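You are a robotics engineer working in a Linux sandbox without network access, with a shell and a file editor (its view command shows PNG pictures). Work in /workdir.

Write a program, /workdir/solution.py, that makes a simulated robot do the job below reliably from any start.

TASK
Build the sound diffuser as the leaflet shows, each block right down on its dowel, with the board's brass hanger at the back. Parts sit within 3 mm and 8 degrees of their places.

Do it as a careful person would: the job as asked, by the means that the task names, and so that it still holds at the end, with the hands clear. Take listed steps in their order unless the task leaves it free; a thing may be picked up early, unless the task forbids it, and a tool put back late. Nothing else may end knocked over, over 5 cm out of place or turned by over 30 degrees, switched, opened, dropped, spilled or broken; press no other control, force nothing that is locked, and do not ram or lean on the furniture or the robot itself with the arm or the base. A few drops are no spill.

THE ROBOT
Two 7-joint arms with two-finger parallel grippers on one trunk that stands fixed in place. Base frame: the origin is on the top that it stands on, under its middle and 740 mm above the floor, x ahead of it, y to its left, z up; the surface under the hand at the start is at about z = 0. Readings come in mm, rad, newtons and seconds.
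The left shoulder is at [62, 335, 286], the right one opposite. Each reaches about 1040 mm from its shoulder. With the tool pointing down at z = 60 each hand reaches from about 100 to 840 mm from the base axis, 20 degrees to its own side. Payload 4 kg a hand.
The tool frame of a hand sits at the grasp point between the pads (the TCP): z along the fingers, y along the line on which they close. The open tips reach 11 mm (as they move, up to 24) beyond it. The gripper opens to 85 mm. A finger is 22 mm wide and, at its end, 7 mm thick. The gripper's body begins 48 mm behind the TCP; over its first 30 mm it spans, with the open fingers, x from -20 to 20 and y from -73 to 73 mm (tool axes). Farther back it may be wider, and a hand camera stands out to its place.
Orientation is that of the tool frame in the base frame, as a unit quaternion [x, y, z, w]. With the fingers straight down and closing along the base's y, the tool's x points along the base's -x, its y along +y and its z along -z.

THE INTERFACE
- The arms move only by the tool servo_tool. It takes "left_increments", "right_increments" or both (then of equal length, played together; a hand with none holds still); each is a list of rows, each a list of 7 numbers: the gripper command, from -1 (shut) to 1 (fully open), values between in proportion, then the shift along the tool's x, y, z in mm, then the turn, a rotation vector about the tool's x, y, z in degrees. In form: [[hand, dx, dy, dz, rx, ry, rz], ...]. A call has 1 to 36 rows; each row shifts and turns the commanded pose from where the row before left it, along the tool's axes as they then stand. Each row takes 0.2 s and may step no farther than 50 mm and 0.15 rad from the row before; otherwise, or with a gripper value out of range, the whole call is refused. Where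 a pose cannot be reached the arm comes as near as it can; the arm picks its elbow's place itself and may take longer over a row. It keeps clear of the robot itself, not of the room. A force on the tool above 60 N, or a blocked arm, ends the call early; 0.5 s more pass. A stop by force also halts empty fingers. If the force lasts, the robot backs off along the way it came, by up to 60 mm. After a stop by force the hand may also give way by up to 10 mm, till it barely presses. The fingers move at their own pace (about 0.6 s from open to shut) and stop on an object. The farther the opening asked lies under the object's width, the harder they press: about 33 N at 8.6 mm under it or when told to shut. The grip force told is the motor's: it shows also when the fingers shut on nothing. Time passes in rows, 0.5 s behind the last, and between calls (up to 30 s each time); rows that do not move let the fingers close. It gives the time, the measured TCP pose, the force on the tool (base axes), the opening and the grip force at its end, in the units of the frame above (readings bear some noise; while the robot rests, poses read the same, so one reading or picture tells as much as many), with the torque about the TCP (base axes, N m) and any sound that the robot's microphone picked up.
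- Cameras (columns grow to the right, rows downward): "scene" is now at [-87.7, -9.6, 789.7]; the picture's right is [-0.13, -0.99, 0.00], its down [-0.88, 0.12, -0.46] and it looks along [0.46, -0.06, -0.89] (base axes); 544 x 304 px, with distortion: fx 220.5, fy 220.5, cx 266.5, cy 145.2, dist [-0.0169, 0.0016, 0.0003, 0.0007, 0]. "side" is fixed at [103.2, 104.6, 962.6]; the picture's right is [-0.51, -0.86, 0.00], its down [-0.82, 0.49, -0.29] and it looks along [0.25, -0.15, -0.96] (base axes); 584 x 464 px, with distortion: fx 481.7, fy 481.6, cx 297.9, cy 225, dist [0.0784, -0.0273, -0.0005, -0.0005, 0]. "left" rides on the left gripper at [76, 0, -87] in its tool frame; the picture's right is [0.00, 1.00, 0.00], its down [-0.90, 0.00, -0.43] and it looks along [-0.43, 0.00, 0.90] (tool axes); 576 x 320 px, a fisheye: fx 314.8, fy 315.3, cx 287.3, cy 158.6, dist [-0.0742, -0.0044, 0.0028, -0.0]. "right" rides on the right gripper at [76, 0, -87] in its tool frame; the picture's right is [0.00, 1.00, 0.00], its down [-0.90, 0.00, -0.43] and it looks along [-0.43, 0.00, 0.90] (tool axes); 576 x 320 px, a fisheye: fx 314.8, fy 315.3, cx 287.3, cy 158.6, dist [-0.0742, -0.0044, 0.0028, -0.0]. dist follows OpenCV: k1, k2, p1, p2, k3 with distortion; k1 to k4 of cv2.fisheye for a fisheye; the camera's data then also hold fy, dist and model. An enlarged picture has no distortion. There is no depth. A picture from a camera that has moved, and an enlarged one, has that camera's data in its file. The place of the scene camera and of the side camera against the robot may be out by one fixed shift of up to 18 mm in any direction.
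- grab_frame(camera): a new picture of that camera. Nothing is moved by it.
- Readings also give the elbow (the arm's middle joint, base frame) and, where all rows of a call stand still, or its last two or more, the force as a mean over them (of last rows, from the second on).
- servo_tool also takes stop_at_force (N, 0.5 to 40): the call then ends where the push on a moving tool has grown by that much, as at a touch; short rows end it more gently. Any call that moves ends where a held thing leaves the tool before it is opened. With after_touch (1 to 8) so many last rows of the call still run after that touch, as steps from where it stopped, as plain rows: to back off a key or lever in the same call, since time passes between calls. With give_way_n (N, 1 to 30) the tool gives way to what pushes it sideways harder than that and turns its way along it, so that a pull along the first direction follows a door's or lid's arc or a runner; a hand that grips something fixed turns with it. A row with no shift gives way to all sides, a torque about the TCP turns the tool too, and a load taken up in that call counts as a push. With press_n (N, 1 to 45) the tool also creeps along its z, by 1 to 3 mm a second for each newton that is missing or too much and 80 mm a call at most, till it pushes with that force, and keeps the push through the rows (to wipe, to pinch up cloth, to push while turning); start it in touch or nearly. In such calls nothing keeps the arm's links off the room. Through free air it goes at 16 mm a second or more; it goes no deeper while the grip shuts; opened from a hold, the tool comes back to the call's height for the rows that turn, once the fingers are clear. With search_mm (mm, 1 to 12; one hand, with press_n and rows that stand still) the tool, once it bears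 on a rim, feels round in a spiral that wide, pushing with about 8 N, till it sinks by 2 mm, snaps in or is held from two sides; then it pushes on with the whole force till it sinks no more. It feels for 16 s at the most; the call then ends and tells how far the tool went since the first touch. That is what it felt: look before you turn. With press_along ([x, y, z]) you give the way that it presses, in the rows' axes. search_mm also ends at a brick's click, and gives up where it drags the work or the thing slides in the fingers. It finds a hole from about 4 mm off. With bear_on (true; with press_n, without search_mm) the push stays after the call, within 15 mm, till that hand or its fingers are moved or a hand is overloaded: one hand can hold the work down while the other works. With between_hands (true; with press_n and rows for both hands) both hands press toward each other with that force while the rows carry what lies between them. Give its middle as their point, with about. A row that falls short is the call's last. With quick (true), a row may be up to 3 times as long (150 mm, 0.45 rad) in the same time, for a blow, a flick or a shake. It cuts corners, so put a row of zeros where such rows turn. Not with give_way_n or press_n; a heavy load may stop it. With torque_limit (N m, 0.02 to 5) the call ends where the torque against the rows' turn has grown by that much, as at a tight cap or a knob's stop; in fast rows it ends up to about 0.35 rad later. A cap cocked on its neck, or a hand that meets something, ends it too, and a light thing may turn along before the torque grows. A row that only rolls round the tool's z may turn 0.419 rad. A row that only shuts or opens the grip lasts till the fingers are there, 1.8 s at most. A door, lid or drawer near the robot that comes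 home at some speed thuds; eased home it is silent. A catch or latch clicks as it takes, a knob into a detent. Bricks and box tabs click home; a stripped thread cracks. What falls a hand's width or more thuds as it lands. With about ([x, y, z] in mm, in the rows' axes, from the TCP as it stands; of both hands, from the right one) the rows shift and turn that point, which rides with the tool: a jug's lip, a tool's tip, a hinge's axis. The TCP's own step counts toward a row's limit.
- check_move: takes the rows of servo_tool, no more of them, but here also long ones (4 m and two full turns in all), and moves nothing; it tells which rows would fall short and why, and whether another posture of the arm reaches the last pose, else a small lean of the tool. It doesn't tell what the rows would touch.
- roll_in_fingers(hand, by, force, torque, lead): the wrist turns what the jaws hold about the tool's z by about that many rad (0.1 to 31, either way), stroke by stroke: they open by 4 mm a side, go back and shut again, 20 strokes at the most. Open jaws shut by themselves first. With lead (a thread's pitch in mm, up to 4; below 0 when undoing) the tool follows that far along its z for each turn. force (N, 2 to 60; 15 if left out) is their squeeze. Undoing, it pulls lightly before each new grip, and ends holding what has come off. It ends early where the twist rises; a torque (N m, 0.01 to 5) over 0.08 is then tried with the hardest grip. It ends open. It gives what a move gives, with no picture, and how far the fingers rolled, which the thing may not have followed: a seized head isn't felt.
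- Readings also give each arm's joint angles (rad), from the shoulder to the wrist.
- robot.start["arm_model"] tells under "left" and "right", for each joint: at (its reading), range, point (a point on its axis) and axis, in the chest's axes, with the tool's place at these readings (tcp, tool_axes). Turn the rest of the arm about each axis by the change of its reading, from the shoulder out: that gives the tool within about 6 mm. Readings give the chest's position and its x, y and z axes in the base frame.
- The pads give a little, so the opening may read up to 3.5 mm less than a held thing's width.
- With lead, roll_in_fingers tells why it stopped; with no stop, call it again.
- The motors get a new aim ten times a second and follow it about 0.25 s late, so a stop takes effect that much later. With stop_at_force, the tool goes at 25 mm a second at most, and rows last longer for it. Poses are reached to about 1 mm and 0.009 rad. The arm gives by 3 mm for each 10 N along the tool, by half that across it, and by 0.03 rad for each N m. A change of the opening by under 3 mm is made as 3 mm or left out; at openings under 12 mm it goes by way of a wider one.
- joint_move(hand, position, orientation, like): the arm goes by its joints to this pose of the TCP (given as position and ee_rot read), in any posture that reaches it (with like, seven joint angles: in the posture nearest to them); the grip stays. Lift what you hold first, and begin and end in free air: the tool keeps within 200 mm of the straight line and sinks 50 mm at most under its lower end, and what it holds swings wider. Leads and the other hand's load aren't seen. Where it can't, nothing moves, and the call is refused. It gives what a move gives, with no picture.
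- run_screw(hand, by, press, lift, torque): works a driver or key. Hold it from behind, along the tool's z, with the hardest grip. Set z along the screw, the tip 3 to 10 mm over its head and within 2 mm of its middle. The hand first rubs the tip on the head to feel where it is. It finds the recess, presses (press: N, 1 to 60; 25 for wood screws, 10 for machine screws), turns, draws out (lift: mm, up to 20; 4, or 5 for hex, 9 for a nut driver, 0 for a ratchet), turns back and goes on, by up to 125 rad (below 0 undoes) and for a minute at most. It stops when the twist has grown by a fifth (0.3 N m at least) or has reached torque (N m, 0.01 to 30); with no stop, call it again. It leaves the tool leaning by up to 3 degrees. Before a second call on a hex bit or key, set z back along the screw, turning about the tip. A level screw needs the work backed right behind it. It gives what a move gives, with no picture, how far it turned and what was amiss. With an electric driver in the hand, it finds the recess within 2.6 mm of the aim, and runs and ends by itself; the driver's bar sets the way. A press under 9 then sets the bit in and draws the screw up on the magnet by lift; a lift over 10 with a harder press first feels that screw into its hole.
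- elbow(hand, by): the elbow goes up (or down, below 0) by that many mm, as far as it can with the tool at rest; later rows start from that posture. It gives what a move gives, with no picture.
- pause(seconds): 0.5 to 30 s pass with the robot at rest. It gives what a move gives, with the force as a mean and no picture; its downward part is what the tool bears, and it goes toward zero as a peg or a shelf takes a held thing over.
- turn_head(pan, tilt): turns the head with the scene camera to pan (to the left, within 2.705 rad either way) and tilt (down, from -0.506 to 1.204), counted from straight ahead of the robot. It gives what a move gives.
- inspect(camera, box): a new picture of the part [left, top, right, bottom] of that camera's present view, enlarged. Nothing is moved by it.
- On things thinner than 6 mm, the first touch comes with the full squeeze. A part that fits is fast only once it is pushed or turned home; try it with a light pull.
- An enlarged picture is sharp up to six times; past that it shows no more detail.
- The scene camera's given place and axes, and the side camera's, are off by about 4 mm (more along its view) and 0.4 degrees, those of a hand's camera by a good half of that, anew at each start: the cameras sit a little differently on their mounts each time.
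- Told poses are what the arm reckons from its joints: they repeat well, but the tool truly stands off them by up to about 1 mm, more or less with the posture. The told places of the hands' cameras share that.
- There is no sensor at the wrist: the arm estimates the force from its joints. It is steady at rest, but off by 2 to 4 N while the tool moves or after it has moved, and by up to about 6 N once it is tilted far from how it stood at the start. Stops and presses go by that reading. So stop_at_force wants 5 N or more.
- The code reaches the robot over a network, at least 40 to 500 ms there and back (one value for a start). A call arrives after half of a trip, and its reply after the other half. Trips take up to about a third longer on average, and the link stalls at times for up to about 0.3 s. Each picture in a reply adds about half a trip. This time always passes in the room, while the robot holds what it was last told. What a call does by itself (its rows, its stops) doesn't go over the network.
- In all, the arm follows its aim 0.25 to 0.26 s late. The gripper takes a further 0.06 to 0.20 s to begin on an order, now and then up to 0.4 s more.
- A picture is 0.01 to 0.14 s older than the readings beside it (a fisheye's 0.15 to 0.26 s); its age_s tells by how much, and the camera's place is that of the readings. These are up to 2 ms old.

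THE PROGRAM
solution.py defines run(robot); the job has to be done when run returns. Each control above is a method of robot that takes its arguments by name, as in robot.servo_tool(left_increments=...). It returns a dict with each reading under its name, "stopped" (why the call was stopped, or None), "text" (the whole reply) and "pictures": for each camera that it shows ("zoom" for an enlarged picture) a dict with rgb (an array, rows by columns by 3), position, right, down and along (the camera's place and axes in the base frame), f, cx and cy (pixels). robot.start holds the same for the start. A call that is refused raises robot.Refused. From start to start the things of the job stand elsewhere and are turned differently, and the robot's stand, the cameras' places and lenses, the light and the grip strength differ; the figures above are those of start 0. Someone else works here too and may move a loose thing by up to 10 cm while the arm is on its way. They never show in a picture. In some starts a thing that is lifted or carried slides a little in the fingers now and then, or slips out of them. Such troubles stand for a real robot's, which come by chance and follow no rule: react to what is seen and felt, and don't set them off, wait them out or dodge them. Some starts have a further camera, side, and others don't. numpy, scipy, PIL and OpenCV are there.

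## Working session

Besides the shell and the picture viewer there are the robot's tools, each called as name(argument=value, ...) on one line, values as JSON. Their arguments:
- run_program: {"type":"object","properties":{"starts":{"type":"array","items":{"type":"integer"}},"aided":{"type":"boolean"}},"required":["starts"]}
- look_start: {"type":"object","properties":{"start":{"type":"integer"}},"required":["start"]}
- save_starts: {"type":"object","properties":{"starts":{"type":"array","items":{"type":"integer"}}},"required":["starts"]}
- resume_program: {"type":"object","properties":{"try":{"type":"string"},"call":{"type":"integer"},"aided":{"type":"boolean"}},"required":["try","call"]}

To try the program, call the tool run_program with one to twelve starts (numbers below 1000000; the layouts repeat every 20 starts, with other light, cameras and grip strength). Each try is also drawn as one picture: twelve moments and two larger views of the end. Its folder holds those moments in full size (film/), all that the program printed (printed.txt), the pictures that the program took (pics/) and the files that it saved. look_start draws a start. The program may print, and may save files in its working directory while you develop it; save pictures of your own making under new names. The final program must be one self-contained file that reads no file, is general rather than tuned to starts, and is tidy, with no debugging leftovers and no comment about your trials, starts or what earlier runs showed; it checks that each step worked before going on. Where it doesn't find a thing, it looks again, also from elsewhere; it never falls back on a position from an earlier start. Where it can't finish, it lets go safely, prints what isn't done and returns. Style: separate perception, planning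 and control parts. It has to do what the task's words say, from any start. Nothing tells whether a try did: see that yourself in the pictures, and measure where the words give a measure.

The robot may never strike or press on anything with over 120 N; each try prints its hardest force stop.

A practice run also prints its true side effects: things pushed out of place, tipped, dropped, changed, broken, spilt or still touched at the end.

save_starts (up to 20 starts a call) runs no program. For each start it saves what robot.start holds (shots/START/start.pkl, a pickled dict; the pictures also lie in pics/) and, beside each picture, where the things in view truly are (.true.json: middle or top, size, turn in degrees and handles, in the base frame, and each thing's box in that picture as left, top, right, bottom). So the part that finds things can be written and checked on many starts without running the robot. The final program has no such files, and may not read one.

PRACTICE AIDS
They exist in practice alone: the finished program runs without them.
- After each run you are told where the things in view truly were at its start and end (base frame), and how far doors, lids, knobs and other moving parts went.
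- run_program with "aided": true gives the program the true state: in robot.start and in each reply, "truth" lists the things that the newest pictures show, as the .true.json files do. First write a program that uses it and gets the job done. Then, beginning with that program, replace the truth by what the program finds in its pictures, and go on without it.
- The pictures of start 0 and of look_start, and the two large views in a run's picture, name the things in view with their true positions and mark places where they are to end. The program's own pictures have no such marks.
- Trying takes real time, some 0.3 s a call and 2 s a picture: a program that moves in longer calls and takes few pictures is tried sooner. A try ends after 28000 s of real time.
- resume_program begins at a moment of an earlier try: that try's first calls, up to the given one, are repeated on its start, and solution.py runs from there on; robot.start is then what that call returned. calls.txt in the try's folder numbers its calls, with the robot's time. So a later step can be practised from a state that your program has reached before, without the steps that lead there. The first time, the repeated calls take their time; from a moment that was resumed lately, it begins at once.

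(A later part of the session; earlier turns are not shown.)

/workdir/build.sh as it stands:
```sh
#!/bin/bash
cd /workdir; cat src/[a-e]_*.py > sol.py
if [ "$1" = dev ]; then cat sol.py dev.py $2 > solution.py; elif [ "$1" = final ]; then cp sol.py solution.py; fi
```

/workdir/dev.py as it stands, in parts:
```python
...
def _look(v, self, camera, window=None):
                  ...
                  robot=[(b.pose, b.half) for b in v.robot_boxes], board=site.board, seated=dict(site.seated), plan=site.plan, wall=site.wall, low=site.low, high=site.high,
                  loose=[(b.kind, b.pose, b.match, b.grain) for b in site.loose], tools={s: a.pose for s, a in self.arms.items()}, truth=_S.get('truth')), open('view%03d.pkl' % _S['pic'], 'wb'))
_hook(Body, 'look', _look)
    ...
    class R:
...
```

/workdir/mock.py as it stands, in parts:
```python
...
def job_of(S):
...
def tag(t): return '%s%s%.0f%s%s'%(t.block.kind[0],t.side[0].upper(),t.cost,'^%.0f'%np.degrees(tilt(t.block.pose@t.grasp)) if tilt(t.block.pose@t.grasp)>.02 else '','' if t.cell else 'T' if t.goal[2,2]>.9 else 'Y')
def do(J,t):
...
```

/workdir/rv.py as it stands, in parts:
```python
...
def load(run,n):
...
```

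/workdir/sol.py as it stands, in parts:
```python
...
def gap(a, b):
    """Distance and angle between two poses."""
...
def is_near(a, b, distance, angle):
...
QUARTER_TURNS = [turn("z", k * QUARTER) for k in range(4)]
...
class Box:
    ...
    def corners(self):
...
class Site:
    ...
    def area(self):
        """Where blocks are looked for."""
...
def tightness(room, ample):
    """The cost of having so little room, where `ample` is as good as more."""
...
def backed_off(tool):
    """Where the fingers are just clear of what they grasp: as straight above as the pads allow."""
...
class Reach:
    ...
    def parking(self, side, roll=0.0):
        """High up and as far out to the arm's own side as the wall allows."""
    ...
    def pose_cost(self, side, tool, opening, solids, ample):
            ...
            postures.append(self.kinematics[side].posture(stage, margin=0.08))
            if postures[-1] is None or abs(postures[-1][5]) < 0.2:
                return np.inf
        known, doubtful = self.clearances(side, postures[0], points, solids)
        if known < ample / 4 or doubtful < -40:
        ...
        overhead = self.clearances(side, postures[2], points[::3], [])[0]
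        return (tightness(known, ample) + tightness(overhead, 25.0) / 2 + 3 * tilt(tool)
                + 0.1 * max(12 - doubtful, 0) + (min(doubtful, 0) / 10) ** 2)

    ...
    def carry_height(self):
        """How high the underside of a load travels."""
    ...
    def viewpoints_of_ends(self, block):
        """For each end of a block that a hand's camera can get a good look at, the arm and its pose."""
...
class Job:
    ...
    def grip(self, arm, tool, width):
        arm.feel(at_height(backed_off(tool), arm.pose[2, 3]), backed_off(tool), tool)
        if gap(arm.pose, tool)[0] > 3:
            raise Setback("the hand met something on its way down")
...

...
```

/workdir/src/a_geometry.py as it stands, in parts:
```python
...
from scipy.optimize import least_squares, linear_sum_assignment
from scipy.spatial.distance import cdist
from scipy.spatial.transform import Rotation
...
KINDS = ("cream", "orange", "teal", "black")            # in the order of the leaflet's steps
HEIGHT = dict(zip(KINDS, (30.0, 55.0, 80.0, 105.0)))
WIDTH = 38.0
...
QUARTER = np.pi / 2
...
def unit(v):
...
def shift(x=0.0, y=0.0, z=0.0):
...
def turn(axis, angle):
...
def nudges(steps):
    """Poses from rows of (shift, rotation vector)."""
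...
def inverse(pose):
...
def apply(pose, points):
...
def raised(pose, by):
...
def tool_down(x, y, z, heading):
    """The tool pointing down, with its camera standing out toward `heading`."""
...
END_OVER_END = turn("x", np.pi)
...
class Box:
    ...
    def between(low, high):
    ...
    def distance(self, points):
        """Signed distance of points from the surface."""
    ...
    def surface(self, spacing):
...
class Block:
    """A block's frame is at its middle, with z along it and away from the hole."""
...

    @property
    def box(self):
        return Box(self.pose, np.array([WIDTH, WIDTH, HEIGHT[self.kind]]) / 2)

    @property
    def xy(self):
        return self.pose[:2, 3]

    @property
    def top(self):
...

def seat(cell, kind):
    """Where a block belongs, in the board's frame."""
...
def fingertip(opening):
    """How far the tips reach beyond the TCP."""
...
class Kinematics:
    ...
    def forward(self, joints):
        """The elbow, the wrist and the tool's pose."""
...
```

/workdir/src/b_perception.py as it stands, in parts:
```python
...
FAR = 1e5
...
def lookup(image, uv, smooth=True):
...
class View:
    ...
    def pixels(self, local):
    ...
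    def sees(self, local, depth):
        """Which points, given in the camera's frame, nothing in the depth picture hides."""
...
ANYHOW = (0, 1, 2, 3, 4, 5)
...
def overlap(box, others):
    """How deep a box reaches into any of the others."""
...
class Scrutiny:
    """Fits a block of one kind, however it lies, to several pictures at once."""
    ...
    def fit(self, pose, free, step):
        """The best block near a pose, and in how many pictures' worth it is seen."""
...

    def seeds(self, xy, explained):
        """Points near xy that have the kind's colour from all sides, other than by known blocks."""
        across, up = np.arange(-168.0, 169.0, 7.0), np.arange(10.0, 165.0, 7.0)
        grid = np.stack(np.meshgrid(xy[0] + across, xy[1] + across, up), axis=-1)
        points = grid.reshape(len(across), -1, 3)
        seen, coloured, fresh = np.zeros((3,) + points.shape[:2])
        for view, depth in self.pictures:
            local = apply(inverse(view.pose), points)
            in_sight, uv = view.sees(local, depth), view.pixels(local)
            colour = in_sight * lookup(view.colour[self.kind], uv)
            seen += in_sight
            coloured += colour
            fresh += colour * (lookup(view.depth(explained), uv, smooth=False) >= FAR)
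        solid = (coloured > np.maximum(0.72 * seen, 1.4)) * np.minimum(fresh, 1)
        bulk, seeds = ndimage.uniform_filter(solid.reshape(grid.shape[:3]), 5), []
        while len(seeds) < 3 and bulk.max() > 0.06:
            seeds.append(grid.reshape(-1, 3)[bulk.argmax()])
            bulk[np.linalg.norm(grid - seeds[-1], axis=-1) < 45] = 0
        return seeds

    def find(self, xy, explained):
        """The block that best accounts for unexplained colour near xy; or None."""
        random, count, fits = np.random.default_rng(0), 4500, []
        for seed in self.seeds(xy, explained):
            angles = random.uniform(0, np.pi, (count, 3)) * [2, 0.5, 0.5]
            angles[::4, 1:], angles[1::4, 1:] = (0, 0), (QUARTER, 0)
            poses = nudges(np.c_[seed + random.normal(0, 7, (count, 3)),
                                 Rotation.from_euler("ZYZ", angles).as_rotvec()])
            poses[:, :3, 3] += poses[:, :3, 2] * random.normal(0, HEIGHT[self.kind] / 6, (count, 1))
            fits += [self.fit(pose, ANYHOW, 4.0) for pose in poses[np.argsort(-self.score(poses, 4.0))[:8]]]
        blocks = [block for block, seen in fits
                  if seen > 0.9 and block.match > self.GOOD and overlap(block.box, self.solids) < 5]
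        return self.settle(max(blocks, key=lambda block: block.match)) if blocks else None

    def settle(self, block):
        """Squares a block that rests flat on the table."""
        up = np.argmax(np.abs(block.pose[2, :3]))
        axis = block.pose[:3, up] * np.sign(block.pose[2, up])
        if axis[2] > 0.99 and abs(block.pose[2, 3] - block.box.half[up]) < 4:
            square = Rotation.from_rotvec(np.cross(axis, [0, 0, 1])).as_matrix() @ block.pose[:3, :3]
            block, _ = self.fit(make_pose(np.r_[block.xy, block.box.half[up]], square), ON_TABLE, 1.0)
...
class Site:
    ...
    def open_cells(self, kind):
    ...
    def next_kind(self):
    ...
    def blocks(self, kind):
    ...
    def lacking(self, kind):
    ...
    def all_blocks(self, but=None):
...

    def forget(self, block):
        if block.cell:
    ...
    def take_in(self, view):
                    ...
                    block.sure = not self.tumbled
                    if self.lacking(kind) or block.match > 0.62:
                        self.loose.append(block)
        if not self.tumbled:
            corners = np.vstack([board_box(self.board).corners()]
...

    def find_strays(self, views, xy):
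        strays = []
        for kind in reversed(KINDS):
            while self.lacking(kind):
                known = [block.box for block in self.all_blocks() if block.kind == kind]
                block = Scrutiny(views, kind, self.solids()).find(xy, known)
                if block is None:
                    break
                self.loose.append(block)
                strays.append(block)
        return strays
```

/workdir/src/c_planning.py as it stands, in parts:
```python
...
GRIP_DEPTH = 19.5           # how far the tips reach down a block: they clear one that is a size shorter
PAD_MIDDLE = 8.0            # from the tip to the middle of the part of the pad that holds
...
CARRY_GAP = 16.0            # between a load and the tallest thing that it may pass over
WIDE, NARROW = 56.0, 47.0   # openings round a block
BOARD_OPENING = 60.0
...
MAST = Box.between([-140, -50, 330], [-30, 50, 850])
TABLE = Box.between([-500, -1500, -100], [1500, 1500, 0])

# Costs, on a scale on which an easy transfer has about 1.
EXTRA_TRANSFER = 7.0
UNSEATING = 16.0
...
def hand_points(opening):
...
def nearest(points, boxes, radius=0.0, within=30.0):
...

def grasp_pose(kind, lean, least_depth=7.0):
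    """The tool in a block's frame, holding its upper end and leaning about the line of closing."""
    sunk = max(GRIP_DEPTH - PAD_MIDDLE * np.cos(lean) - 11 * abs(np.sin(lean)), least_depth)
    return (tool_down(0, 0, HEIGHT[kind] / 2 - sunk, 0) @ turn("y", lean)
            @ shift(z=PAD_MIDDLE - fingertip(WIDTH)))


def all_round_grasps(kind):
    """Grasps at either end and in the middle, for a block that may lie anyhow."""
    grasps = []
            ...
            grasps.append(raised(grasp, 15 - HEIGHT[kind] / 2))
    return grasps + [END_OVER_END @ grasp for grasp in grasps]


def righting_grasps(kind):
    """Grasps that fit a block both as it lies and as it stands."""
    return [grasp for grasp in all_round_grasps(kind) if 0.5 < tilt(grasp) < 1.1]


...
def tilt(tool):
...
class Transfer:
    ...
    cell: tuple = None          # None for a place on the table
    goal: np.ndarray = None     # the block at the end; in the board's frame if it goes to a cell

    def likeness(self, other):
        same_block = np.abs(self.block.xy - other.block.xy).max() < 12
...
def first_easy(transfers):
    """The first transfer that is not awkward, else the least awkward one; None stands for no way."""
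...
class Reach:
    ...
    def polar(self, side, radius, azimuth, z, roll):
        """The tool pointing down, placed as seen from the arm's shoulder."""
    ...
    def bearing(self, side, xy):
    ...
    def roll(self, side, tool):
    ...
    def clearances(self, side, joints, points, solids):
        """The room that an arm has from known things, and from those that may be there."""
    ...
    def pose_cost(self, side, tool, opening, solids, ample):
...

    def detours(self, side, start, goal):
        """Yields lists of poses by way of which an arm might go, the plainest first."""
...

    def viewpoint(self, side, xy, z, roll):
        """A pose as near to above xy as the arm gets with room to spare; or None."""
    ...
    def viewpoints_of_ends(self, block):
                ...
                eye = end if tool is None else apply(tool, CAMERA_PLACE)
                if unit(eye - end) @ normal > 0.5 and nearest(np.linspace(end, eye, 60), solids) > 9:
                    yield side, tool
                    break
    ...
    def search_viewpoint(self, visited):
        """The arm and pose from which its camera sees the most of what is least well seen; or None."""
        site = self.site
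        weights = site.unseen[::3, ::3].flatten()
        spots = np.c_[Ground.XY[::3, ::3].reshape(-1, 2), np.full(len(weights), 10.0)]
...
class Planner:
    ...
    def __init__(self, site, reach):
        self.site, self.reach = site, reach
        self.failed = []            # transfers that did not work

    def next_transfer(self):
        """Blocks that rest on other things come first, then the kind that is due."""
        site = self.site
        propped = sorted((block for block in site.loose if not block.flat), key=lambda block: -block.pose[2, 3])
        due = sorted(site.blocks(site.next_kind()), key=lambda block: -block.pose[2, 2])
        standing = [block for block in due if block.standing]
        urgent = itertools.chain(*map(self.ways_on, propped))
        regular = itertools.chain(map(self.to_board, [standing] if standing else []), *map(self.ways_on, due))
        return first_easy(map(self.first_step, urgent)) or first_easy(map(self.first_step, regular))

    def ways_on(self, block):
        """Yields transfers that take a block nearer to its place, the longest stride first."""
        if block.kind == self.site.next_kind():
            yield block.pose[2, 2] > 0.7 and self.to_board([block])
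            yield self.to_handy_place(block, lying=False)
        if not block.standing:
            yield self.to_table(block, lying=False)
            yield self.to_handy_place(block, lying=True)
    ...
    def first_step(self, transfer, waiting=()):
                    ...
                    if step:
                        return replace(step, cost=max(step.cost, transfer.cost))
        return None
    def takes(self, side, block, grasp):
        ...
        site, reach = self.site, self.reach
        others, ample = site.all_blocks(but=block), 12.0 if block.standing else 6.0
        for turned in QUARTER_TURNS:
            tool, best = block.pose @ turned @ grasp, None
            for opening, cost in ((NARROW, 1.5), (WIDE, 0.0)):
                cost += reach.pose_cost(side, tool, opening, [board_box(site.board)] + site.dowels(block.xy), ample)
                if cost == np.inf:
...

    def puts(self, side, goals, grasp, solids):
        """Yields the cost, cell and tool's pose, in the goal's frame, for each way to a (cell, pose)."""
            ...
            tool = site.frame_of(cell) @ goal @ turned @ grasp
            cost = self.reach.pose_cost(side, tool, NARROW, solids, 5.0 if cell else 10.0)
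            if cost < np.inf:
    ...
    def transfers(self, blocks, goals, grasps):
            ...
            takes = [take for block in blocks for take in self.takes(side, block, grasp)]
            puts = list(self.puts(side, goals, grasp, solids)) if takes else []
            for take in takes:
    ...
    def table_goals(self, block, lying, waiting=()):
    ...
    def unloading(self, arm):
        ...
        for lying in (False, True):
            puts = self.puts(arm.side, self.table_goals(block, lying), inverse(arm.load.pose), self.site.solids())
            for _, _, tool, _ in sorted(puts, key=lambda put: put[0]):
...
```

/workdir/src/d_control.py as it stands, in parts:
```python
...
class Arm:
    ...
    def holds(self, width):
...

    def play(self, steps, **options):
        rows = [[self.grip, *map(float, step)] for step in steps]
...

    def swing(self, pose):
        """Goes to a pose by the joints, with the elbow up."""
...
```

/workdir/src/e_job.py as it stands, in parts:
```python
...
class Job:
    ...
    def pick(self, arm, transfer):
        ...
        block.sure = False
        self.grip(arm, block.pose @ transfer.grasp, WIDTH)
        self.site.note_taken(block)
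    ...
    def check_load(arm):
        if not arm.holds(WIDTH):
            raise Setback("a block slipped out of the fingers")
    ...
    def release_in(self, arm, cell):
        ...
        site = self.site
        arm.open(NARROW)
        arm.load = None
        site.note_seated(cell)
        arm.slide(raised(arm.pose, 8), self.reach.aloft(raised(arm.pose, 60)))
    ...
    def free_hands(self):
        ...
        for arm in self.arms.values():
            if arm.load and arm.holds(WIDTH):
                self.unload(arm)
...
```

```bash
cd /workdir && cp -r src src_013 && python - <<'E'
import re
def sub(f,a,b,n=1):
    s=open(f).read();assert s.count(a)>=1,(f,a);assert n!=1 or s.count(a)==1,(f,a,s.count(a));open(f,'w').write(s.replace(a,b))
def cut(f,a,b,new):
    s=open(f).read();i=s.index(a);j=s.index(b,i);open(f,'w').write(s[:i]+new+s[j:])
A,B,C,D,E=['src/'+n for n in('a_geometry.py','b_perception.py','c_planning.py','d_control.py','e_job.py')]
open('ed.py','w').write('''def sub(f,a,b,n=1):
    s=open(f).read();assert s.count(a)>=1,(f,a);assert n!=1 or s.count(a)==1,(f,a,s.count(a));open(f,'w').write(s.replace(a,b))
def cut(f,a,b,new):
    s=open(f).read();i=s.index(a);j=s.index(b,i) if b else len(s);open(f,'w').write(s[:i]+new+s[j:])
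A,B,C,D,E=['src/'+n for n in('a_geometry.py','b_perception.py','c_planning.py','d_control.py','e_job.py')]
''')
sub(A,'from scipy.spatial.distance','from scipy.sparse.csgraph import dijkstra\nfrom scipy.spatial.distance')
sub(A,'''    @property
    def top(self):
        return self.pose[2, 3] + np.abs(self.pose[2, :3]) @ self.box.half
''','''    @property
    def extent(self):
        """Its size along x, y and z."""
        return 2 * np.abs(self.pose[:3, :3]) @ self.box.half

    @property
    def top(self):
        return self.pose[2, 3] + self.extent[2] / 2
''')
sub(A,'''def seat(cell, kind):''','''TABLE = Box.between([-500, -1500, -100], [1500, 1500, 0])


def seat(cell, kind):''')
sub(C,'TABLE = Box.between([-500, -1500, -100], [1500, 1500, 0])\n','')
# ---- strays
cut(B,'    def seeds(self','    def settle(','''    def seeds(self, xy, explained):
        """Points near xy that have the kind's colour from all sides, other than by known blocks."""
        across, up = np.arange(-168.0, 169.0, 7.0), np.arange(10.0, 165.0, 7.0)
        grid = np.stack(np.meshgrid(xy[0] + across, xy[1] + across, up), axis=-1)
        points = grid.reshape(len(across), -1, 3)
        seen, coloured, fresh = np.zeros((3,) + points.shape[:2])
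        for view, depth in self.pictures:
            local = apply(inverse(view.pose), points)
            in_sight, uv = view.sees(local, depth), view.pixels(local)
            colour = in_sight * lookup(view.colour[self.kind], uv)
            seen += in_sight
            coloured += colour
            fresh += colour * (lookup(view.depth(explained), uv, smooth=False) >= FAR)
        solid = (coloured > np.maximum(0.72 * seen, 1.4)) * np.minimum(fresh, 1) * np.minimum(coloured / 3, 1)
        inside = solid > 0
        solid[inside] *= np.min([box.distance(points[inside]) for box in self.solids + [TABLE]], axis=0) < 50
        bulk, seeds = ndimage.uniform_filter(solid.reshape(grid.shape[:3]), 5), []
        bulk -= ndimage.minimum_filter(bulk, (1, 21, 1))        # long streaks are no blocks
        bulk -= ndimage.minimum_filter(bulk, (21, 1, 1))
        while len(seeds) < 6 and bulk.max() > 0.04:
            seeds.append(grid.reshape(-1, 3)[bulk.argmax()])
            bulk[np.linalg.norm(grid - seeds[-1], axis=-1) < 45] = 0
        return seeds

    def find(self, xy, explained):
        """The block that best accounts for unexplained colour near xy; or None."""
        random, count, best, best_score = np.random.default_rng(0), 4500, None, 0.0
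        for seed in self.seeds(xy, explained):
            angles = random.uniform(0, np.pi, (count, 3)) * [2, 0.5, 0.5]
            angles[::4, 1:], angles[1::4, 1:] = (0, 0), (QUARTER, 0)
            poses = nudges(np.c_[seed + random.normal(0, 7, (count, 3)),
                                 Rotation.from_euler("ZYZ", angles).as_rotvec()])
            poses[:, :3, 3] += poses[:, :3, 2] * random.normal(0, HEIGHT[self.kind] / 6, (count, 1))
            for pose in poses[np.argsort(-self.score(poses, 4.0))[:8]]:
                block, seen = self.fit(pose, ANYHOW, 4.0)
                rests = -16 < overlap(block.box, self.solids + [TABLE]) < 5
                score = self.score(block.pose[None], 1.0)[0]
                if rests and seen > 0.9 and block.match > self.GOOD and score > best_score:
                    best, best_score = block, score
            if best_score > 1.1:
                break
        return best and self.settle(best)

''')
cut(B,'    def find_strays(self',None,'''    def find_strays(self, views, xy):
        strays = []
        for kind in reversed(KINDS):
            while sum(block.sure for block in self.blocks(kind)) < len(self.open_cells(kind)):
                known = [block.box for block in self.all_blocks() if block.kind == kind]
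                block = Scrutiny(views, kind, self.solids()).find(xy, known)
                if block is None or not self.admit(block):
                    break
                strays.append(block)
        return strays


''')
sub(B,'''                    if self.lacking(kind) or block.match > 0.62:
                        self.loose.append(block)
''','''                    self.admit(block)
''')
sub(B,'''    def forget(self, block):''','''    def admit(self, block):
        """Adds a block that was seen, if one is missed or the sight leaves no doubt."""
        admitted = self.lacking(block.kind) or block.match > 0.62
        if admitted:
            self.loose.append(block)
        return admitted

    def forget(self, block):''')
# ---- router
cut(C,'    def detours(self','    def viewpoint(self','''    def byways(self, side, start, goal):
        """Poses by way of which an arm might go from one posture to another."""
        kinematics = self.kinematics[side]
        ends = [kinematics.forward(joints)[2] for joints in (start, goal)]
        (r0, a0), (r1, a1) = (self.bearing(side, pose[:2, 3]) for pose in ends)
        r0, r1 = np.clip([r0, r1], 290, 660)
        rolls = [self.roll(side, pose) for pose in ends]
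        inward, poses = -0.4 if side == "left" else 0.5, []
        for rise in (20, 70, 150):
            z = max(pose[2, 3] for pose in ends) + rise
            poses += [raised(pose, rise) for pose in ends]
            poses += [self.polar(side, (r0 + r1) / 2, (a0 + a1) / 2, z, np.mean(rolls)),
                      self.polar(side, r1, a1, z, rolls[0]), self.polar(side, r0, a0, z, rolls[1])]
            poses += [self.polar(side, 380, inward, max(z, 300), roll) for roll in rolls]
        for joints, azimuth, z in itertools.product((start, goal), (a0, a1, inward), (300, 420)):
            high = kinematics.posture(self.polar(side, 320, np.clip(azimuth, -2, 2), z, 0))
            poses.append(kinematics.forward(np.r_[high[:4], joints[4:]])[2])
        return poses

    def route(self, side, goal):
        """Poses to swing through on the way to the goal, which is the last of them; or None."""
        arm, kinematics = self.arms[side], self.kinematics[side]
        poses, postures = [None, goal], [arm.joints, kinematics.posture(goal)]
        if postures[1] is None:
            return None
        points = np.vstack([hand_points(round(arm.opening))[::2]] + ([arm.load.box.surface(15)] if arm.load else []))
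        solids = self.site.solids() if self.site.board is not None else []
        needed = np.min([(12, 12)] + [self.clearances(side, end, points, solids) for end in postures], axis=0) - 3

        def squeeze(a, b):
            way = np.linspace(a, b, 2 + int(np.abs(a - b) @ [14, 14, 8, 10, 6, 8, 3]))
            room = np.min([self.clearances(side, joints, points, solids) for joints in way], axis=0)
            lack = np.maximum(needed - room, 0) @ [1, 0.2]
            return 3 * max(lack - 1, 0) if lack < 7 else np.inf

        if squeeze(*postures) == 0:
            return [goal]
        for pose in self.byways(side, *postures):
            posture = kinematics.posture(pose)
            if posture is not None and squeeze(posture, posture) < np.inf:
                poses.append(pose)
                postures.append(posture)
        lengths = cdist(postures, postures, w=[1, 1, 1, 1, 0.5, 0.5, 0.2]) + 0.3
        path = shortest_path(lengths, lambda i, j: squeeze(postures[i], postures[j]))
        return path and [poses[i] for i in path[1:]]

    def is_free(self, side, tool):
        posture = self.kinematics[side].posture(tool, margin=0.08)
        return (posture is not None and abs(posture[0]) < 1.7
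                and min(self.clearances(side, posture, hand_points(85), self.site.solids())) > 12)

''')
sub(C,'''def grasp_pose(kind, lean, least_depth=7.0):
    """The tool in a block's frame, holding its upper end and leaning about the line of closing."""
    sunk = max(GRIP_DEPTH - PAD_MIDDLE * np.cos(lean) - 11 * abs(np.sin(lean)), least_depth)
    return (tool_down(0, 0, HEIGHT[kind] / 2 - sunk, 0) @ turn("y", lean)
            @ shift(z=PAD_MIDDLE - fingertip(WIDTH)))
''','''def shortest_path(lengths, toll):
    """The nodes from the first to the second, or None; toll(i, j) adds to a step and is asked sparingly."""
    asked = set()
    while True:
        totals, before = dijkstra(lengths, indices=0, return_predecessors=True)
        if totals[1] == np.inf:
            return None
        path = [1]
        while path[0]:
            path.insert(0, before[path[0]])
        steps = set(zip(path, path[1:])) - asked
        if not steps:
            return path
        asked |= steps
        for step in steps:
            lengths[step] += toll(*step)


def grasp_pose(kind, lean, least_depth=7.0):
    """The tool in a block's frame, holding its upper end and leaning about the line of closing."""
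    sunk = max(GRIP_DEPTH - PAD_MIDDLE * np.cos(lean) - 11 * abs(np.sin(lean)), least_depth)
    return (tool_down(0, 0, HEIGHT[kind] / 2 - sunk, 0) @ turn("y", lean)
            @ shift(z=PAD_MIDDLE - fingertip(WIDTH)))


def span(kind, grasp):
    """A block's size between the pads."""
    return round(Block(kind, inverse(grasp)).extent[1])
''')
sub(C,'''    return grasps + [END_OVER_END @ grasp for grasp in grasps]


def righting_grasps(kind):
    """Grasps that fit a block both as it lies and as it stands."""
    return [grasp for grasp in all_round_grasps(kind) if 0.5 < tilt(grasp) < 1.1]
''','''        if HEIGHT[kind] + WIDE < 85 and abs(lean) < 0.6:
            endwise = raised(grasp_pose(kind, lean, least_depth=10.0), (WIDTH - HEIGHT[kind]) / 2)
            grasps.append(turn("x", QUARTER) @ endwise)
    return grasps + [END_OVER_END @ grasp for grasp in grasps]


def righting_grasps(kind):
    """Grasps that fit a block both as it lies and as it stands."""
    return [grasp for grasp in all_round_grasps(kind) if 0.5 < tilt(grasp) < 1.1]
''')
sub(C,'"""Grasps at either end and in the middle, for a block that may lie anyhow."""','"""Grasps at either end, in the middle and from end to end, for a block that may lie anyhow."""')
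sub(C,'WIDE, NARROW = 56.0, 47.0   # openings round a block','WIDE, NARROW = 18, 9        # by how much the fingers open wider than a block')
sub(C,'''            for opening, cost in ((NARROW, 1.5), (WIDE, 0.0)):
''','''            lever = np.linalg.norm(apply(tool, [0, 0, 15])[:2] - block.xy)
            for opening, cost in ((width + NARROW, 1.5 + lever / 40), (width + WIDE, lever / 40)):
''')
sub(C,'''        others, ample = site.all_blocks(but=block), 12.0 if block.standing else 6.0
''','''        others, ample = site.all_blocks(but=block), 12.0 if block.standing else 6.0
        width = span(block.kind, grasp)
''')
sub(C,'def puts(self, side, goals, grasp, solids):','def puts(self, side, kind, grasp, goals, solids):')
sub(C,'''        site = self.site
        for (cell, goal), turned in''','''        site, opening = self.site, span(kind, grasp) + NARROW
        for (cell, goal), turned in''')
sub(C,'pose_cost(side, tool, NARROW, solids,','pose_cost(side, tool, opening, solids,')
sub(C,'self.puts(side, goals, grasp, solids)','self.puts(side, blocks[0].kind, grasp, goals, solids)')
sub(C,'''            puts = self.puts(arm.side, self.table_goals(block, lying), inverse(arm.load.pose), self.site.solids())''','''            goals = self.table_goals(block, lying)
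            puts = self.puts(arm.side, block.kind, inverse(arm.load.pose), goals, self.site.solids())''')
sub(C,'[hand_points(WIDE)]','[hand_points(WIDTH + WIDE)]')
sub(C,'''                if unit(eye - end) @ normal > 0.5 and nearest(np.linspace(end, eye, 60), solids) > 9:
''','''                in_sight = unit(eye - end) @ normal > 0.5 and nearest(np.linspace(end, eye, 60), solids) > 9
                if in_sight and self.route(side, tool):
''')
# ---- intent
cut(C,'''        self.failed = []            # transfers that did not work''','    def ways_on(','''        self.failed = []            # transfers that did not work
        self.waiting = None         # the transfer whose obstacles are being cleared

    def next_transfer(self):
        """Blocks that rest on other things or are being dug out come first, then the kind that is due."""
        site, waiting = self.site, self.waiting
        urgent = [block for block in site.loose
                  if not block.flat or (waiting and np.abs(block.xy - waiting.block.xy).max() < 12)]
        due = sorted(site.blocks(site.next_kind()), key=lambda block: -block.pose[2, 2])
        standing = [block for block in due if block.standing]
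        fallen = [block for block in due if not block.standing]
        first = itertools.chain(*map(self.ways_on, sorted(urgent, key=lambda block: -block.pose[2, 3])))
        then = itertools.chain(*map(self.ways_on, fallen), map(self.to_board, [standing] if standing else []),
                               *map(self.ways_on, standing))
        transfer = first_easy(map(self.first_step, first)) or first_easy(map(self.first_step, then))
        self.waiting = transfer and transfer.serves
        return transfer

''')
sub(C,'return replace(step, cost=max(step.cost, transfer.cost))','return replace(step, cost=max(step.cost, transfer.cost), serves=transfer)')
sub(C,'''    goal: np.ndarray = None     # the block at the end; in the board's frame if it goes to a cell
''','''    goal: np.ndarray = None     # the block at the end; in the board's frame if it goes to a cell
    serves: "Transfer" = None   # the transfer that this one makes room for
''')
# ---- job
sub(E,'self.grip(arm, block.pose @ transfer.grasp, WIDTH)','self.grip(arm, block.pose @ transfer.grasp, span(block.kind, transfer.grasp))')
sub(E,'if not arm.holds(WIDTH):','if not arm.laden:',2)
sub(E,'if arm.load and arm.holds(WIDTH):','if arm.laden:')
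sub(E,'''        arm.open(NARROW)
        arm.load = None
''','''        arm.release()
''',2)
sub(D,'''    def play(self''','''    @property
    def laden(self):
        return self.load is not None and self.holds(self.load.extent[1])

    def play(self''')
sub(D,'''    def swing(self''','''    def release(self):
        self.open(self.load.extent[1] + NARROW)
        self.load = None

    def swing(self''')
sub('dev.py','(b.kind, b.pose, b.match, b.grain) for','(b.kind, b.pose, b.match, b.grain, b.sure) for')
E
./build.sh; python t_stray.py; cat t_plan.py t_heap.py
```

```text
[(array([ 227., -303.,   15.]), np.float64(0.72)), (array([250., 183.,  15.]), np.float64(0.67)), (array([ 199., -398.,   15.]), np.float64(0.62))]
013_start85 (434, -73, 42) [array([613.,  10.,  24.]), array([ 613., -123.,   24.]), array([431., -67.,  52.]), array([613., 108.,  24.]), array([585., -25.,  31.]), array([564.,  73.,  31.])]
   (array([434., -72.,  43.]), np.float64(0.8158796784137742)) 5.274367332458496
[(array([ 227., -303.,   15.]), np.float64(0.72)), (array([250., 182.,  15.]), np.float64(0.68)), (array([ 199., -396.,   15.]), np.float64(0.68))]
013_start85 (434, -73, 42) [array([433., -69.,  52.]), array([517., -48.,  10.]), array([517., -97.,  10.]), array([ 510., -146.,   10.]), array([496., -76.,  45.]), array([538.,  -6.,  10.])]
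   (array([434., -72.,  43.]), np.float64(0.8037599216632382)) 2.348351001739502
[(array([105., -43.,  15.]), np.float64(0.76)), (array([ 193., -360.,   15.]), np.float64(0.67)), (array([124., 104.,  15.]), np.float64(0.72)), (array([ 145., -294.,   15.]), np.float64(0.7)), (array([ 423., -146.,   15.]), np.float64(0.54))]
013_start99 (418, -146, 19) [array([470., -78.,  10.]), array([ 421., -141.,   59.]), array([463., -29.,  10.]), array([ 463., -127.,   10.]), array([449., -99.,  45.]), array([ 414., -176.,   31.])]
   None 11.225475788116455
[(array([105., -43.,  15.]), np.float64(0.76)), (array([ 193., -360.,   15.]), np.float64(0.67)), (array([ 145., -294.,   15.]), np.float64(0.7)), (array([ 419., -145.,   19.]), np.float64(0.62)), (array([ 537., -244.,   15.]), np.float64(0.48))]
013_start99 (212, 28, 33) [array([211.,  27.,  45.]), array([379., -99.,  59.]), array([106., -43.,  45.]), array([218.,  55.,  10.]), array([218.,  48.,  87.]), array([204.,  -1.,  10.])]
   (array([212.,  29.,  35.]), np.float64(0.7765953587400899)) 1.7883095741271973
from mock import *
states=[]
for s in list(map(int,sys.argv[2:])) or sorted(LAY):
    S=site_of(s);J=job_of(S);P=J.planner;t0=time.time();out=[]
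    if abs(yaw_of(S.board))>.2: S.board=P.board_place()
    while S.next_kind() and len(out)<30:
        t=P.next_transfer()
        if t is None: out.append('NONE');break
        load=Block(t.block.kind,inverse(t.grasp)).box;a=t.block.pose@t.grasp;b=(S.board if t.cell else np.eye(4))@t.goal@t.grasp
        S.loose.remove(t.block);S.unseen=None;states.append((s,copy.deepcopy(S),t.side,t.block.kind,a,b,inverse(t.grasp)));S.loose.append(t.block)
        out.append(tag(t));do(J,t)
    print(s,'t%.0f'%(time.time()-t0),*out[:len(out)-int(sys.argv[1])],flush=True)
sys.argv[2:] or pickle.dump(states,open('states.pkl','wb'))
from mock import *
from multiprocessing import Pool
H=pickle.load(open('heaps.pkl','rb'))
def one(i):
    s,kind,res,S=copy.deepcopy(H[i]);J=job_of(S);out=[];t0=time.time();b=S.loose[0];ok=False;mx=0
    while len(out)<12:
        if all(x.standing for x in S.loose): ok=True;break
        t=J.planner.next_transfer()
        if t is None: out.append('NONE');break
        out.append(tag(t)+'u'*bool(t.block.cell));mx=max(mx,t.cost);do(J,t)
    line='%d L%d %s %s %s %s t%.0f %s'%(i,s,kind,res,b.pose[:3,3].round(),(b.pose[:3,2]*100).round(),time.time()-t0,' '.join(out))
    return ok,res,mx,line
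if __name__=='__main__':
    I=eval(sys.argv[1]);C=Counter()
    with open('heap.out','w') as f:
      for ok,res,mx,line in Pool(2).imap(one,I):
        C[res,ok]+=1;print(ok,line,file=f,flush=True)
        if not ok or len(I)<15: print(line,flush=True)
    print(sorted(C.items()))Traceback (most recent call last):
  File "<stdin>", line 76, in <module>
  File "<stdin>", line 5, in cut
TypeError: index() argument 1 must be str, not None
```

```bash
cd /workdir && python - <<'E'
from ed import *
sub(B,'def seeds(self, xy, explained):','def seeds(self, xy, explained, area):')
sub(B,'''        inside = solid > 0
        solid[inside] *= np.min([box.distance(points[inside]) for box in self.solids + [TABLE]], axis=0) < 50
''','''        solid *= area.distance(points) < 0
        solid[solid > 0] *= np.min([box.distance(points[solid > 0]) for box in self.solids + [TABLE]], axis=0) < 50
''')
sub(B,'def find(self, xy, explained):','def find(self, xy, explained, area):')
sub(B,'in self.seeds(xy, explained):','in self.seeds(xy, explained, area):')
cut(B,'    def find_strays(self',None,'''    def find_strays(self, views, xy):
        strays = []
        for kind in reversed(KINDS):
            while sum(block.sure for block in self.blocks(kind)) < len(self.open_cells(kind)):
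                known = [block.box for block in self.all_blocks() if block.kind == kind]
                block = Scrutiny(views, kind, self.solids()).find(xy, known, self.area())
                if block is None or not self.admit(block):
                    break
                strays.append(block)
        return strays


''')
sub(B,'''                    if self.lacking(kind) or block.match > 0.62:
                        self.loose.append(block)
''','''                    self.admit(block)
''')
sub(B,'''    def forget(self, block):''','''    def admit(self, block):
        """Adds a block that was seen, if one is missed or the sight leaves no doubt."""
        admitted = self.lacking(block.kind) or block.match > 0.62
        if admitted:
            self.loose.append(block)
        return admitted

    def forget(self, block):''')
# ---- router
cut(C,'    def detours(self','    def viewpoint(self','''    def byways(self, side, start, goal):
        """Poses by way of which an arm might go from one posture to another."""
        kinematics = self.kinematics[side]
        ends = [kinematics.forward(joints)[2] for joints in (start, goal)]
        (r0, a0), (r1, a1) = (self.bearing(side, pose[:2, 3]) for pose in ends)
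        r0, r1 = np.clip([r0, r1], 290, 660)
        rolls = [self.roll(side, pose) for pose in ends]
        inward, poses = -0.4 if side == "left" else 0.5, []
        for rise in (20, 70, 150):
            z = max(pose[2, 3] for pose in ends) + rise
            poses += [raised(pose, rise) for pose in ends]
            poses += [self.polar(side, (r0 + r1) / 2, (a0 + a1) / 2, z, np.mean(rolls)),
                      self.polar(side, r1, a1, z, rolls[0]), self.polar(side, r0, a0, z, rolls[1])]
            poses += [self.polar(side, 380, inward, max(z, 300), roll) for roll in rolls]
        for joints, azimuth, z in itertools.product((start, goal), (a0, a1, inward), (300, 420)):
            high = kinematics.posture(self.polar(side, 320, np.clip(azimuth, -2, 2), z, 0))
            poses.append(kinematics.forward(np.r_[high[:4], joints[4:]])[2])
        return poses

    def route(self, side, goal):
        """Poses to swing through on the way to the goal, which is the last of them; or None."""
        arm, kinematics = self.arms[side], self.kinematics[side]
        poses, postures = [None, goal], [arm.joints, kinematics.posture(goal)]
        if postures[1] is None:
            return None
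        points = np.vstack([hand_points(round(arm.opening))[::2]] + ([arm.load.box.surface(15)] if arm.load else []))
        solids = self.site.solids() if self.site.board is not None else []
        needed = np.min([(12, 12)] + [self.clearances(side, end, points, solids) for end in postures], axis=0) - 3

        def squeeze(a, b):
            way = np.linspace(a, b, 3 + int(np.abs(a - b) @ [14, 14, 8, 10, 6, 8, 3]))[1:-1]
            room = np.min([self.clearances(side, joints, points, solids) for joints in way], axis=0)
            lack = np.maximum(needed - room, 0) @ [1, 0.2]
            return 3 * max(lack - 1, 0) if lack < 7 else np.inf

        if squeeze(*postures) == 0:
            return [goal]
        for pose in self.byways(side, *postures):
            posture = kinematics.posture(pose)
            if posture is not None and squeeze(posture, posture) < np.inf:
                poses.append(pose)
                postures.append(posture)
        lengths = cdist(postures, postures, w=[1, 1, 1, 1, 0.5, 0.5, 0.2]) + 0.3
        path = shortest_path(lengths, lambda i, j: squeeze(postures[i], postures[j]))
        return path and [poses[i] for i in path[1:]]

    def is_free(self, side, tool):
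        posture = self.kinematics[side].posture(tool, margin=0.08)
        return (posture is not None and abs(posture[0]) < 1.7
                and min(self.clearances(side, posture, hand_points(85), self.site.solids())) > 12)

''')
sub(C,'''def grasp_pose(kind, lean, least_depth=7.0):
    """The tool in a block's frame, holding its upper end and leaning about the line of closing."""
    sunk = max(GRIP_DEPTH - PAD_MIDDLE * np.cos(lean) - 11 * abs(np.sin(lean)), least_depth)
    return (tool_down(0, 0, HEIGHT[kind] / 2 - sunk, 0) @ turn("y", lean)
            @ shift(z=PAD_MIDDLE - fingertip(WIDTH)))
''','''def shortest_path(lengths, toll):
    """The nodes from the first to the second, or None; toll(i, j) adds to a step and is asked sparingly."""
    asked = set()
    while True:
        totals, before = dijkstra(lengths, indices=0, return_predecessors=True)
        if totals[1] == np.inf:
            return None
        path = [1]
        while path[0]:
            path.insert(0, before[path[0]])
        steps = set(zip(path, path[1:])) - asked
        if not steps:
            return path
        asked |= steps
        for step in steps:
            lengths[step] += toll(*step)


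def grasp_pose(kind, lean, least_depth=7.0):
    """The tool in a block's frame, holding its upper end and leaning about the line of closing."""
    sunk = max(GRIP_DEPTH - PAD_MIDDLE * np.cos(lean) - 11 * abs(np.sin(lean)), least_depth)
    return (tool_down(0, 0, HEIGHT[kind] / 2 - sunk, 0) @ turn("y", lean)
            @ shift(z=PAD_MIDDLE - fingertip(WIDTH)))


def span(kind, grasp):
    """A block's size between the pads."""
    return round(Block(kind, inverse(grasp)).extent[1])
''')
sub(C,'''    return grasps + [END_OVER_END @ grasp for grasp in grasps]
''','''        if HEIGHT[kind] + WIDE < 85 and abs(lean) < 0.6:
            endwise = raised(grasp_pose(kind, lean, least_depth=10.0), (WIDTH - HEIGHT[kind]) / 2)
            grasps.append(turn("x", QUARTER) @ endwise)
    return grasps + [END_OVER_END @ grasp for grasp in grasps]
''')
sub(C,'"""Grasps at either end and in the middle, for a block that may lie anyhow."""','"""Grasps at either end, in the middle and from end to end, for a block that may lie anyhow."""')
sub(C,'WIDE, NARROW = 56.0, 47.0   # openings round a block','WIDE, NARROW = 18, 9        # by how much the fingers open wider than a block')
sub(C,'''            for opening, cost in ((NARROW, 1.5), (WIDE, 0.0)):
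''','''            lever = np.linalg.norm(apply(tool, [0, 0, 15])[:2] - block.xy)
            for opening, cost in ((width + NARROW, 1.5 + lever / 40), (width + WIDE, lever / 40)):
''')
sub(C,'''        others, ample = site.all_blocks(but=block), 12.0 if block.standing else 6.0
''','''        others, ample = site.all_blocks(but=block), 12.0 if block.standing else 6.0
        width = span(block.kind, grasp)
''')
sub(C,'def puts(self, side, goals, grasp, solids):','def puts(self, side, kind, grasp, goals, solids):')
sub(C,'''        site = self.site
        for (cell, goal), turned in''','''        site, opening = self.site, span(kind, grasp) + NARROW
        for (cell, goal), turned in''')
sub(C,'pose_cost(side, tool, NARROW, solids,','pose_cost(side, tool, opening, solids,')
sub(C,'self.puts(side, goals, grasp, solids)','self.puts(side, blocks[0].kind, grasp, goals, solids)')
sub(C,'''            puts = self.puts(arm.side, self.table_goals(block, lying), inverse(arm.load.pose), self.site.solids())''','''            goals = self.table_goals(block, lying)
            puts = self.puts(arm.side, block.kind, inverse(arm.load.pose), goals, self.site.solids())''')
sub(C,'[hand_points(WIDE)]','[hand_points(WIDTH + WIDE)]') if '[hand_points(WIDE)]' in open(C).read() else 0
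sub(C,'''                if unit(eye - end) @ normal > 0.5 and nearest(np.linspace(end, eye, 60), solids) > 9:
''','''                in_sight = unit(eye - end) @ normal > 0.5 and nearest(np.linspace(end, eye, 60), solids) > 9
                if in_sight and self.route(side, tool):
''')
# ---- intent
cut(C,'''        self.failed = []            # transfers that did not work''','    def ways_on(','''        self.failed = []            # transfers that did not work
        self.waiting = None         # the transfer whose obstacles are being cleared

    def next_transfer(self):
        """Blocks that rest on other things or are being dug out come first, then the kind that is due."""
        site, waiting = self.site, self.waiting
        urgent = [block for block in site.loose
                  if not block.flat or (waiting and np.abs(block.xy - waiting.block.xy).max() < 12)]
        due = sorted(site.blocks(site.next_kind()), key=lambda block: -block.pose[2, 2])
        standing = [block for block in due if block.standing]
        fallen = [block for block in due if not block.standing]
        first = itertools.chain(*map(self.ways_on, sorted(urgent, key=lambda block: -block.pose[2, 3])))
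        then = itertools.chain(*map(self.ways_on, fallen), map(self.to_board, [standing] if standing else []),
                               *map(self.ways_on, standing))
        transfer = first_easy(map(self.first_step, first)) or first_easy(map(self.first_step, then))
        self.waiting = transfer and transfer.serves
        return transfer

''')
sub(C,'return replace(step, cost=max(step.cost, transfer.cost))','return replace(step, cost=max(step.cost, transfer.cost), serves=transfer)')
sub(C,'''    goal: np.ndarray = None     # the block at the end; in the board's frame if it goes to a cell
''','''    goal: np.ndarray = None     # the block at the end; in the board's frame if it goes to a cell
    serves: "Transfer" = None   # the transfer that this one makes room for
''')
# ---- job
sub(E,'self.grip(arm, block.pose @ transfer.grasp, WIDTH)','self.grip(arm, block.pose @ transfer.grasp, span(block.kind, transfer.grasp))')
sub(E,'if not arm.holds(WIDTH):','if not arm.laden:',2)
sub(E,'if arm.load and arm.holds(WIDTH):','if arm.laden:')
sub(E,'''        arm.open(NARROW)
        arm.load = None
''','''        arm.release()
''',2)
sub(D,'''    def play(self''','''    @property
    def laden(self):
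        return self.load is not None and self.holds(self.load.extent[1])

    def play(self''')
sub(D,'''    def swing(self''','''    def release(self):
        self.open(self.load.extent[1] + NARROW)
        self.load = None

    def swing(self''')
sub('dev.py','(b.kind, b.pose, b.match, b.grain) for','(b.kind, b.pose, b.match, b.grain, b.sure) for')
E
./build.sh; grep -n "NARROW\|WIDE\b" sol.py | head -20
cat > t_route.py <<'E'
from mock import *
from rv import load
import glob
n=len(glob.glob('runs/013_start99/view*'))
v,S,d=load('013_start99',n);J=job_of(S);a=J.arms['left'];a.joints=a.kinematics.posture(d['tools']['left']);a.opening=56
g=J.reach.parking('left',J.reach.roll('left',d['tools']['left']));t=time.time();r=J.reach.route('left',g);print(r and [a.kinematics.posture(p) for p in r],time.time()-t)
v,S,d=load('013_start96',99);J=job_of(S)
for h,a in J.arms.items(): a.joints=a.kinematics.posture(d['tools'][h]);a.opening=85
b=[b for b in S.loose if not b.standing][0]
for side,t in J.reach.viewpoints_of_ends(b): print(side,t[:3,3],tilt(t))
for run in ('013_start82',):
    v,S,d=load(run,len(glob.glob(f'runs/{run}/view*')));J=job_of(S);t0=time.time()
    for i in range(5):
        t=J.planner.next_transfer();print(t and (tag(t),t.opening,t.block.xy,t.goal[:3,3]),time.time()-t0)
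        if not t: break
        do(J,t)
E
python t_route.py
```

```text
1120:WIDE, NARROW = 18, 9        # by how much the fingers open wider than a block
1208:        if HEIGHT[kind] + WIDE < 85 and abs(lean) < 0.6:
1542:            for opening, cost in ((width + NARROW, 1.5 + lever / 40), (width + WIDE, lever / 40)):
1558:        site, opening = self.site, span(kind, grasp) + NARROW
1800:        self.open(self.load.extent[1] + NARROW)
[array([ 0.4 ,  0.05,  0.  ,  1.83,  1.08, -0.96,  0.49]), array([-0.25,  0.02,  0.  ,  1.48,  0.  ,  1.64,  1.63])] 0.5019686222076416
left [ 305.35 -107.73  180.  ] 0.12579632679489647
None 0.17110633850097656
```

```bash
cd /workdir && cat > t1.py <<'E'
from mock import *
from rv import load
import glob
run='013_start82';v,S,d=load(run,len(glob.glob(f'runs/{run}/view*')));J=job_of(S);R=J.reach
b=[b for b in S.loose if not b.standing][0];print(S.wall,b.pose,b.box.corners()[:,1].min())
for g in all_round_grasps('orange'):
  if span('orange',g)>40:
    for q in QUARTER_TURNS:
        t=b.pose@q@g
        if tilt(t)<1:
            p=R.kinematics['right'].posture(t,.08);print(round(tilt(t),2),t[:3,3],p,p is not None and R.clearances('right',p,hand_points(64),[]),apply(t,hand_points(64)).min(0))
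E
python t1.py; python rv.py 3 1 013_start82 100 102 104
```

```text
-666.0 [[   0.      0.3    -0.96  234.5 ]
 [  -0.     -0.96   -0.3  -628.3 ]
 [  -1.      0.     -0.     19.  ]
 [   0.      0.      0.      1.  ]] -654.5850058558112
0.52 [ 232.34 -621.33   40.64] None False [ 141.58 -650.48   19.97]
0.26 [ 233.38 -624.69   42.1 ] [-0.97  0.52 -0.    2.44 -0.8  -0.11 -2.64] (np.float64(5.955539391220327), np.float64(5.955539391220327)) [ 152.64 -660.04   22.33]
0.0 [ 234.5 -628.3   41.1] [-1.04  0.57 -0.    2.18  0.    0.39  2.91] (np.float64(-20.45955363199448), np.float64(-20.45955363199448)) [ 162.57 -686.46   23.58]
0.26 [ 235.61 -631.91   42.1 ] None False [ 170.2  -718.44   22.33]
0.52 [ 236.66 -635.27   40.64] None False [ 174.75 -744.66   19.97]
0.52 [ 236.66 -635.27   40.64] [-1.11  0.86 -0.    1.65 -0.08  1.16 -0.1 ] (np.float64(-172.09907018481192), np.float64(-167.09907018481192)) [ 174.75 -794.5    19.97]
0.26 [ 235.61 -631.91   42.1 ] [-1.09  0.69 -0.    1.92 -0.07  0.8  -0.13] (np.float64(-97.42992424482657), np.float64(-92.75845146451991)) [ 170.2  -758.76   22.33]
0.0 [ 234.5 -628.3   41.1] [-1.04  0.57 -0.    2.18  0.    0.39 -0.23] (np.float64(-62.92217488997869), np.float64(-62.92217488997869)) [ 162.57 -728.92   23.58]
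0.26 [ 233.38 -624.69   42.1 ] [-0.97  0.52 -0.    2.44 -0.8  -0.11  0.5 ] (np.float64(-34.268069528950036), np.float64(-34.268069528950036)) [ 155.22 -700.27   22.33]
0.52 [ 232.34 -621.33   40.64] None False [ 148.65 -666.99   19.97]
```

View /workdir/v/r.png

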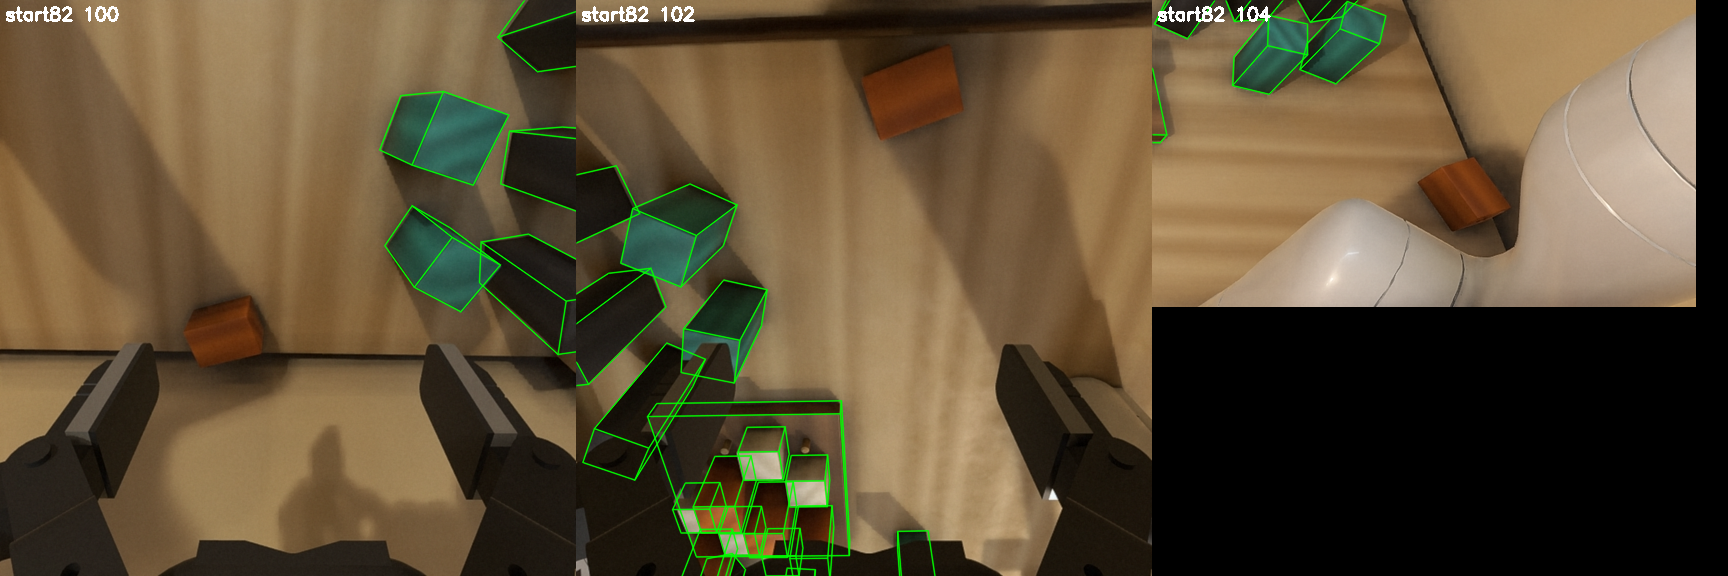

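```bash
cd /workdir && python - <<'E'
from ed import *
sub(C,'''            if postures[-1] is None or abs(postures[-1][5]) < 0.2:
                return np.inf
''','''            if postures[-1] is None:
                return np.inf
''')
sub(C,'''        return (tightness(known, ample) + tightness(overhead, 25.0) / 2 + 3 * tilt(tool)
''','''        straight_wrist = any(abs(posture[5]) < 0.2 for posture in postures)
        return (tightness(known, ample) + tightness(overhead, 25.0) / 2 + 3 * tilt(tool) + 10 * straight_wrist
''')
sub(E,'if gap(arm.pose, tool)[0] > 3:','if not is_near(arm.pose, tool, 3, 0.07):')
E
./build.sh; python t_route.py; timeout 550 python t_heap.py 'range(90)'
```

```text
[array([ 0.4 ,  0.05,  0.  ,  1.83,  1.08, -0.96,  0.49]), array([-0.25,  0.02,  0.  ,  1.48,  0.  ,  1.64,  1.63])] 0.46526479721069336
left [ 305.35 -107.73  180.  ] 0.12579632679489647
None 0.141221284866333
[(('board', True), 24), (('head', True), 2), (('lie', True), 41), (('prop', True), 23)]
```

```bash
cd /workdir && cat >> t1.py <<'E'
print('---')
for g in all_round_grasps('orange'):
  if span('orange',g)>40:
    for q in QUARTER_TURNS:
        t=b.pose@q@g
        if abs(tilt(t)-.26)<.1 and t[1,3]>-626: print([R.kinematics['right'].posture(s,.08) for s in (t,backed_off(t),raised(t,R.carry_height()))],R.pose_cost('right',t,64,[],6.))
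E
python t1.py | sed -n '/---/,$p'; awk '{print NF-12}' heap.out | sort -n | uniq -c
```

```text
---
[array([-0.97,  0.52, -0.  ,  2.44, -0.8 , -0.11, -2.64]), array([-0.97,  0.4 , -0.  ,  2.42,  0.78,  0.11,  2.07]), array([-0.97,  0.15, -0.  ,  2.29,  0.17,  0.46,  2.69])] inf
[array([-0.97,  0.52, -0.  ,  2.44, -0.8 , -0.11,  0.5 ]), array([-0.97,  0.4 , -0.  ,  2.42,  0.78,  0.11, -1.07]), array([-0.97,  0.15, -0.  ,  2.29,  0.17,  0.46, -0.45])] inf
     13 1
     27 2
     38 3
      7 4
      5 5
```

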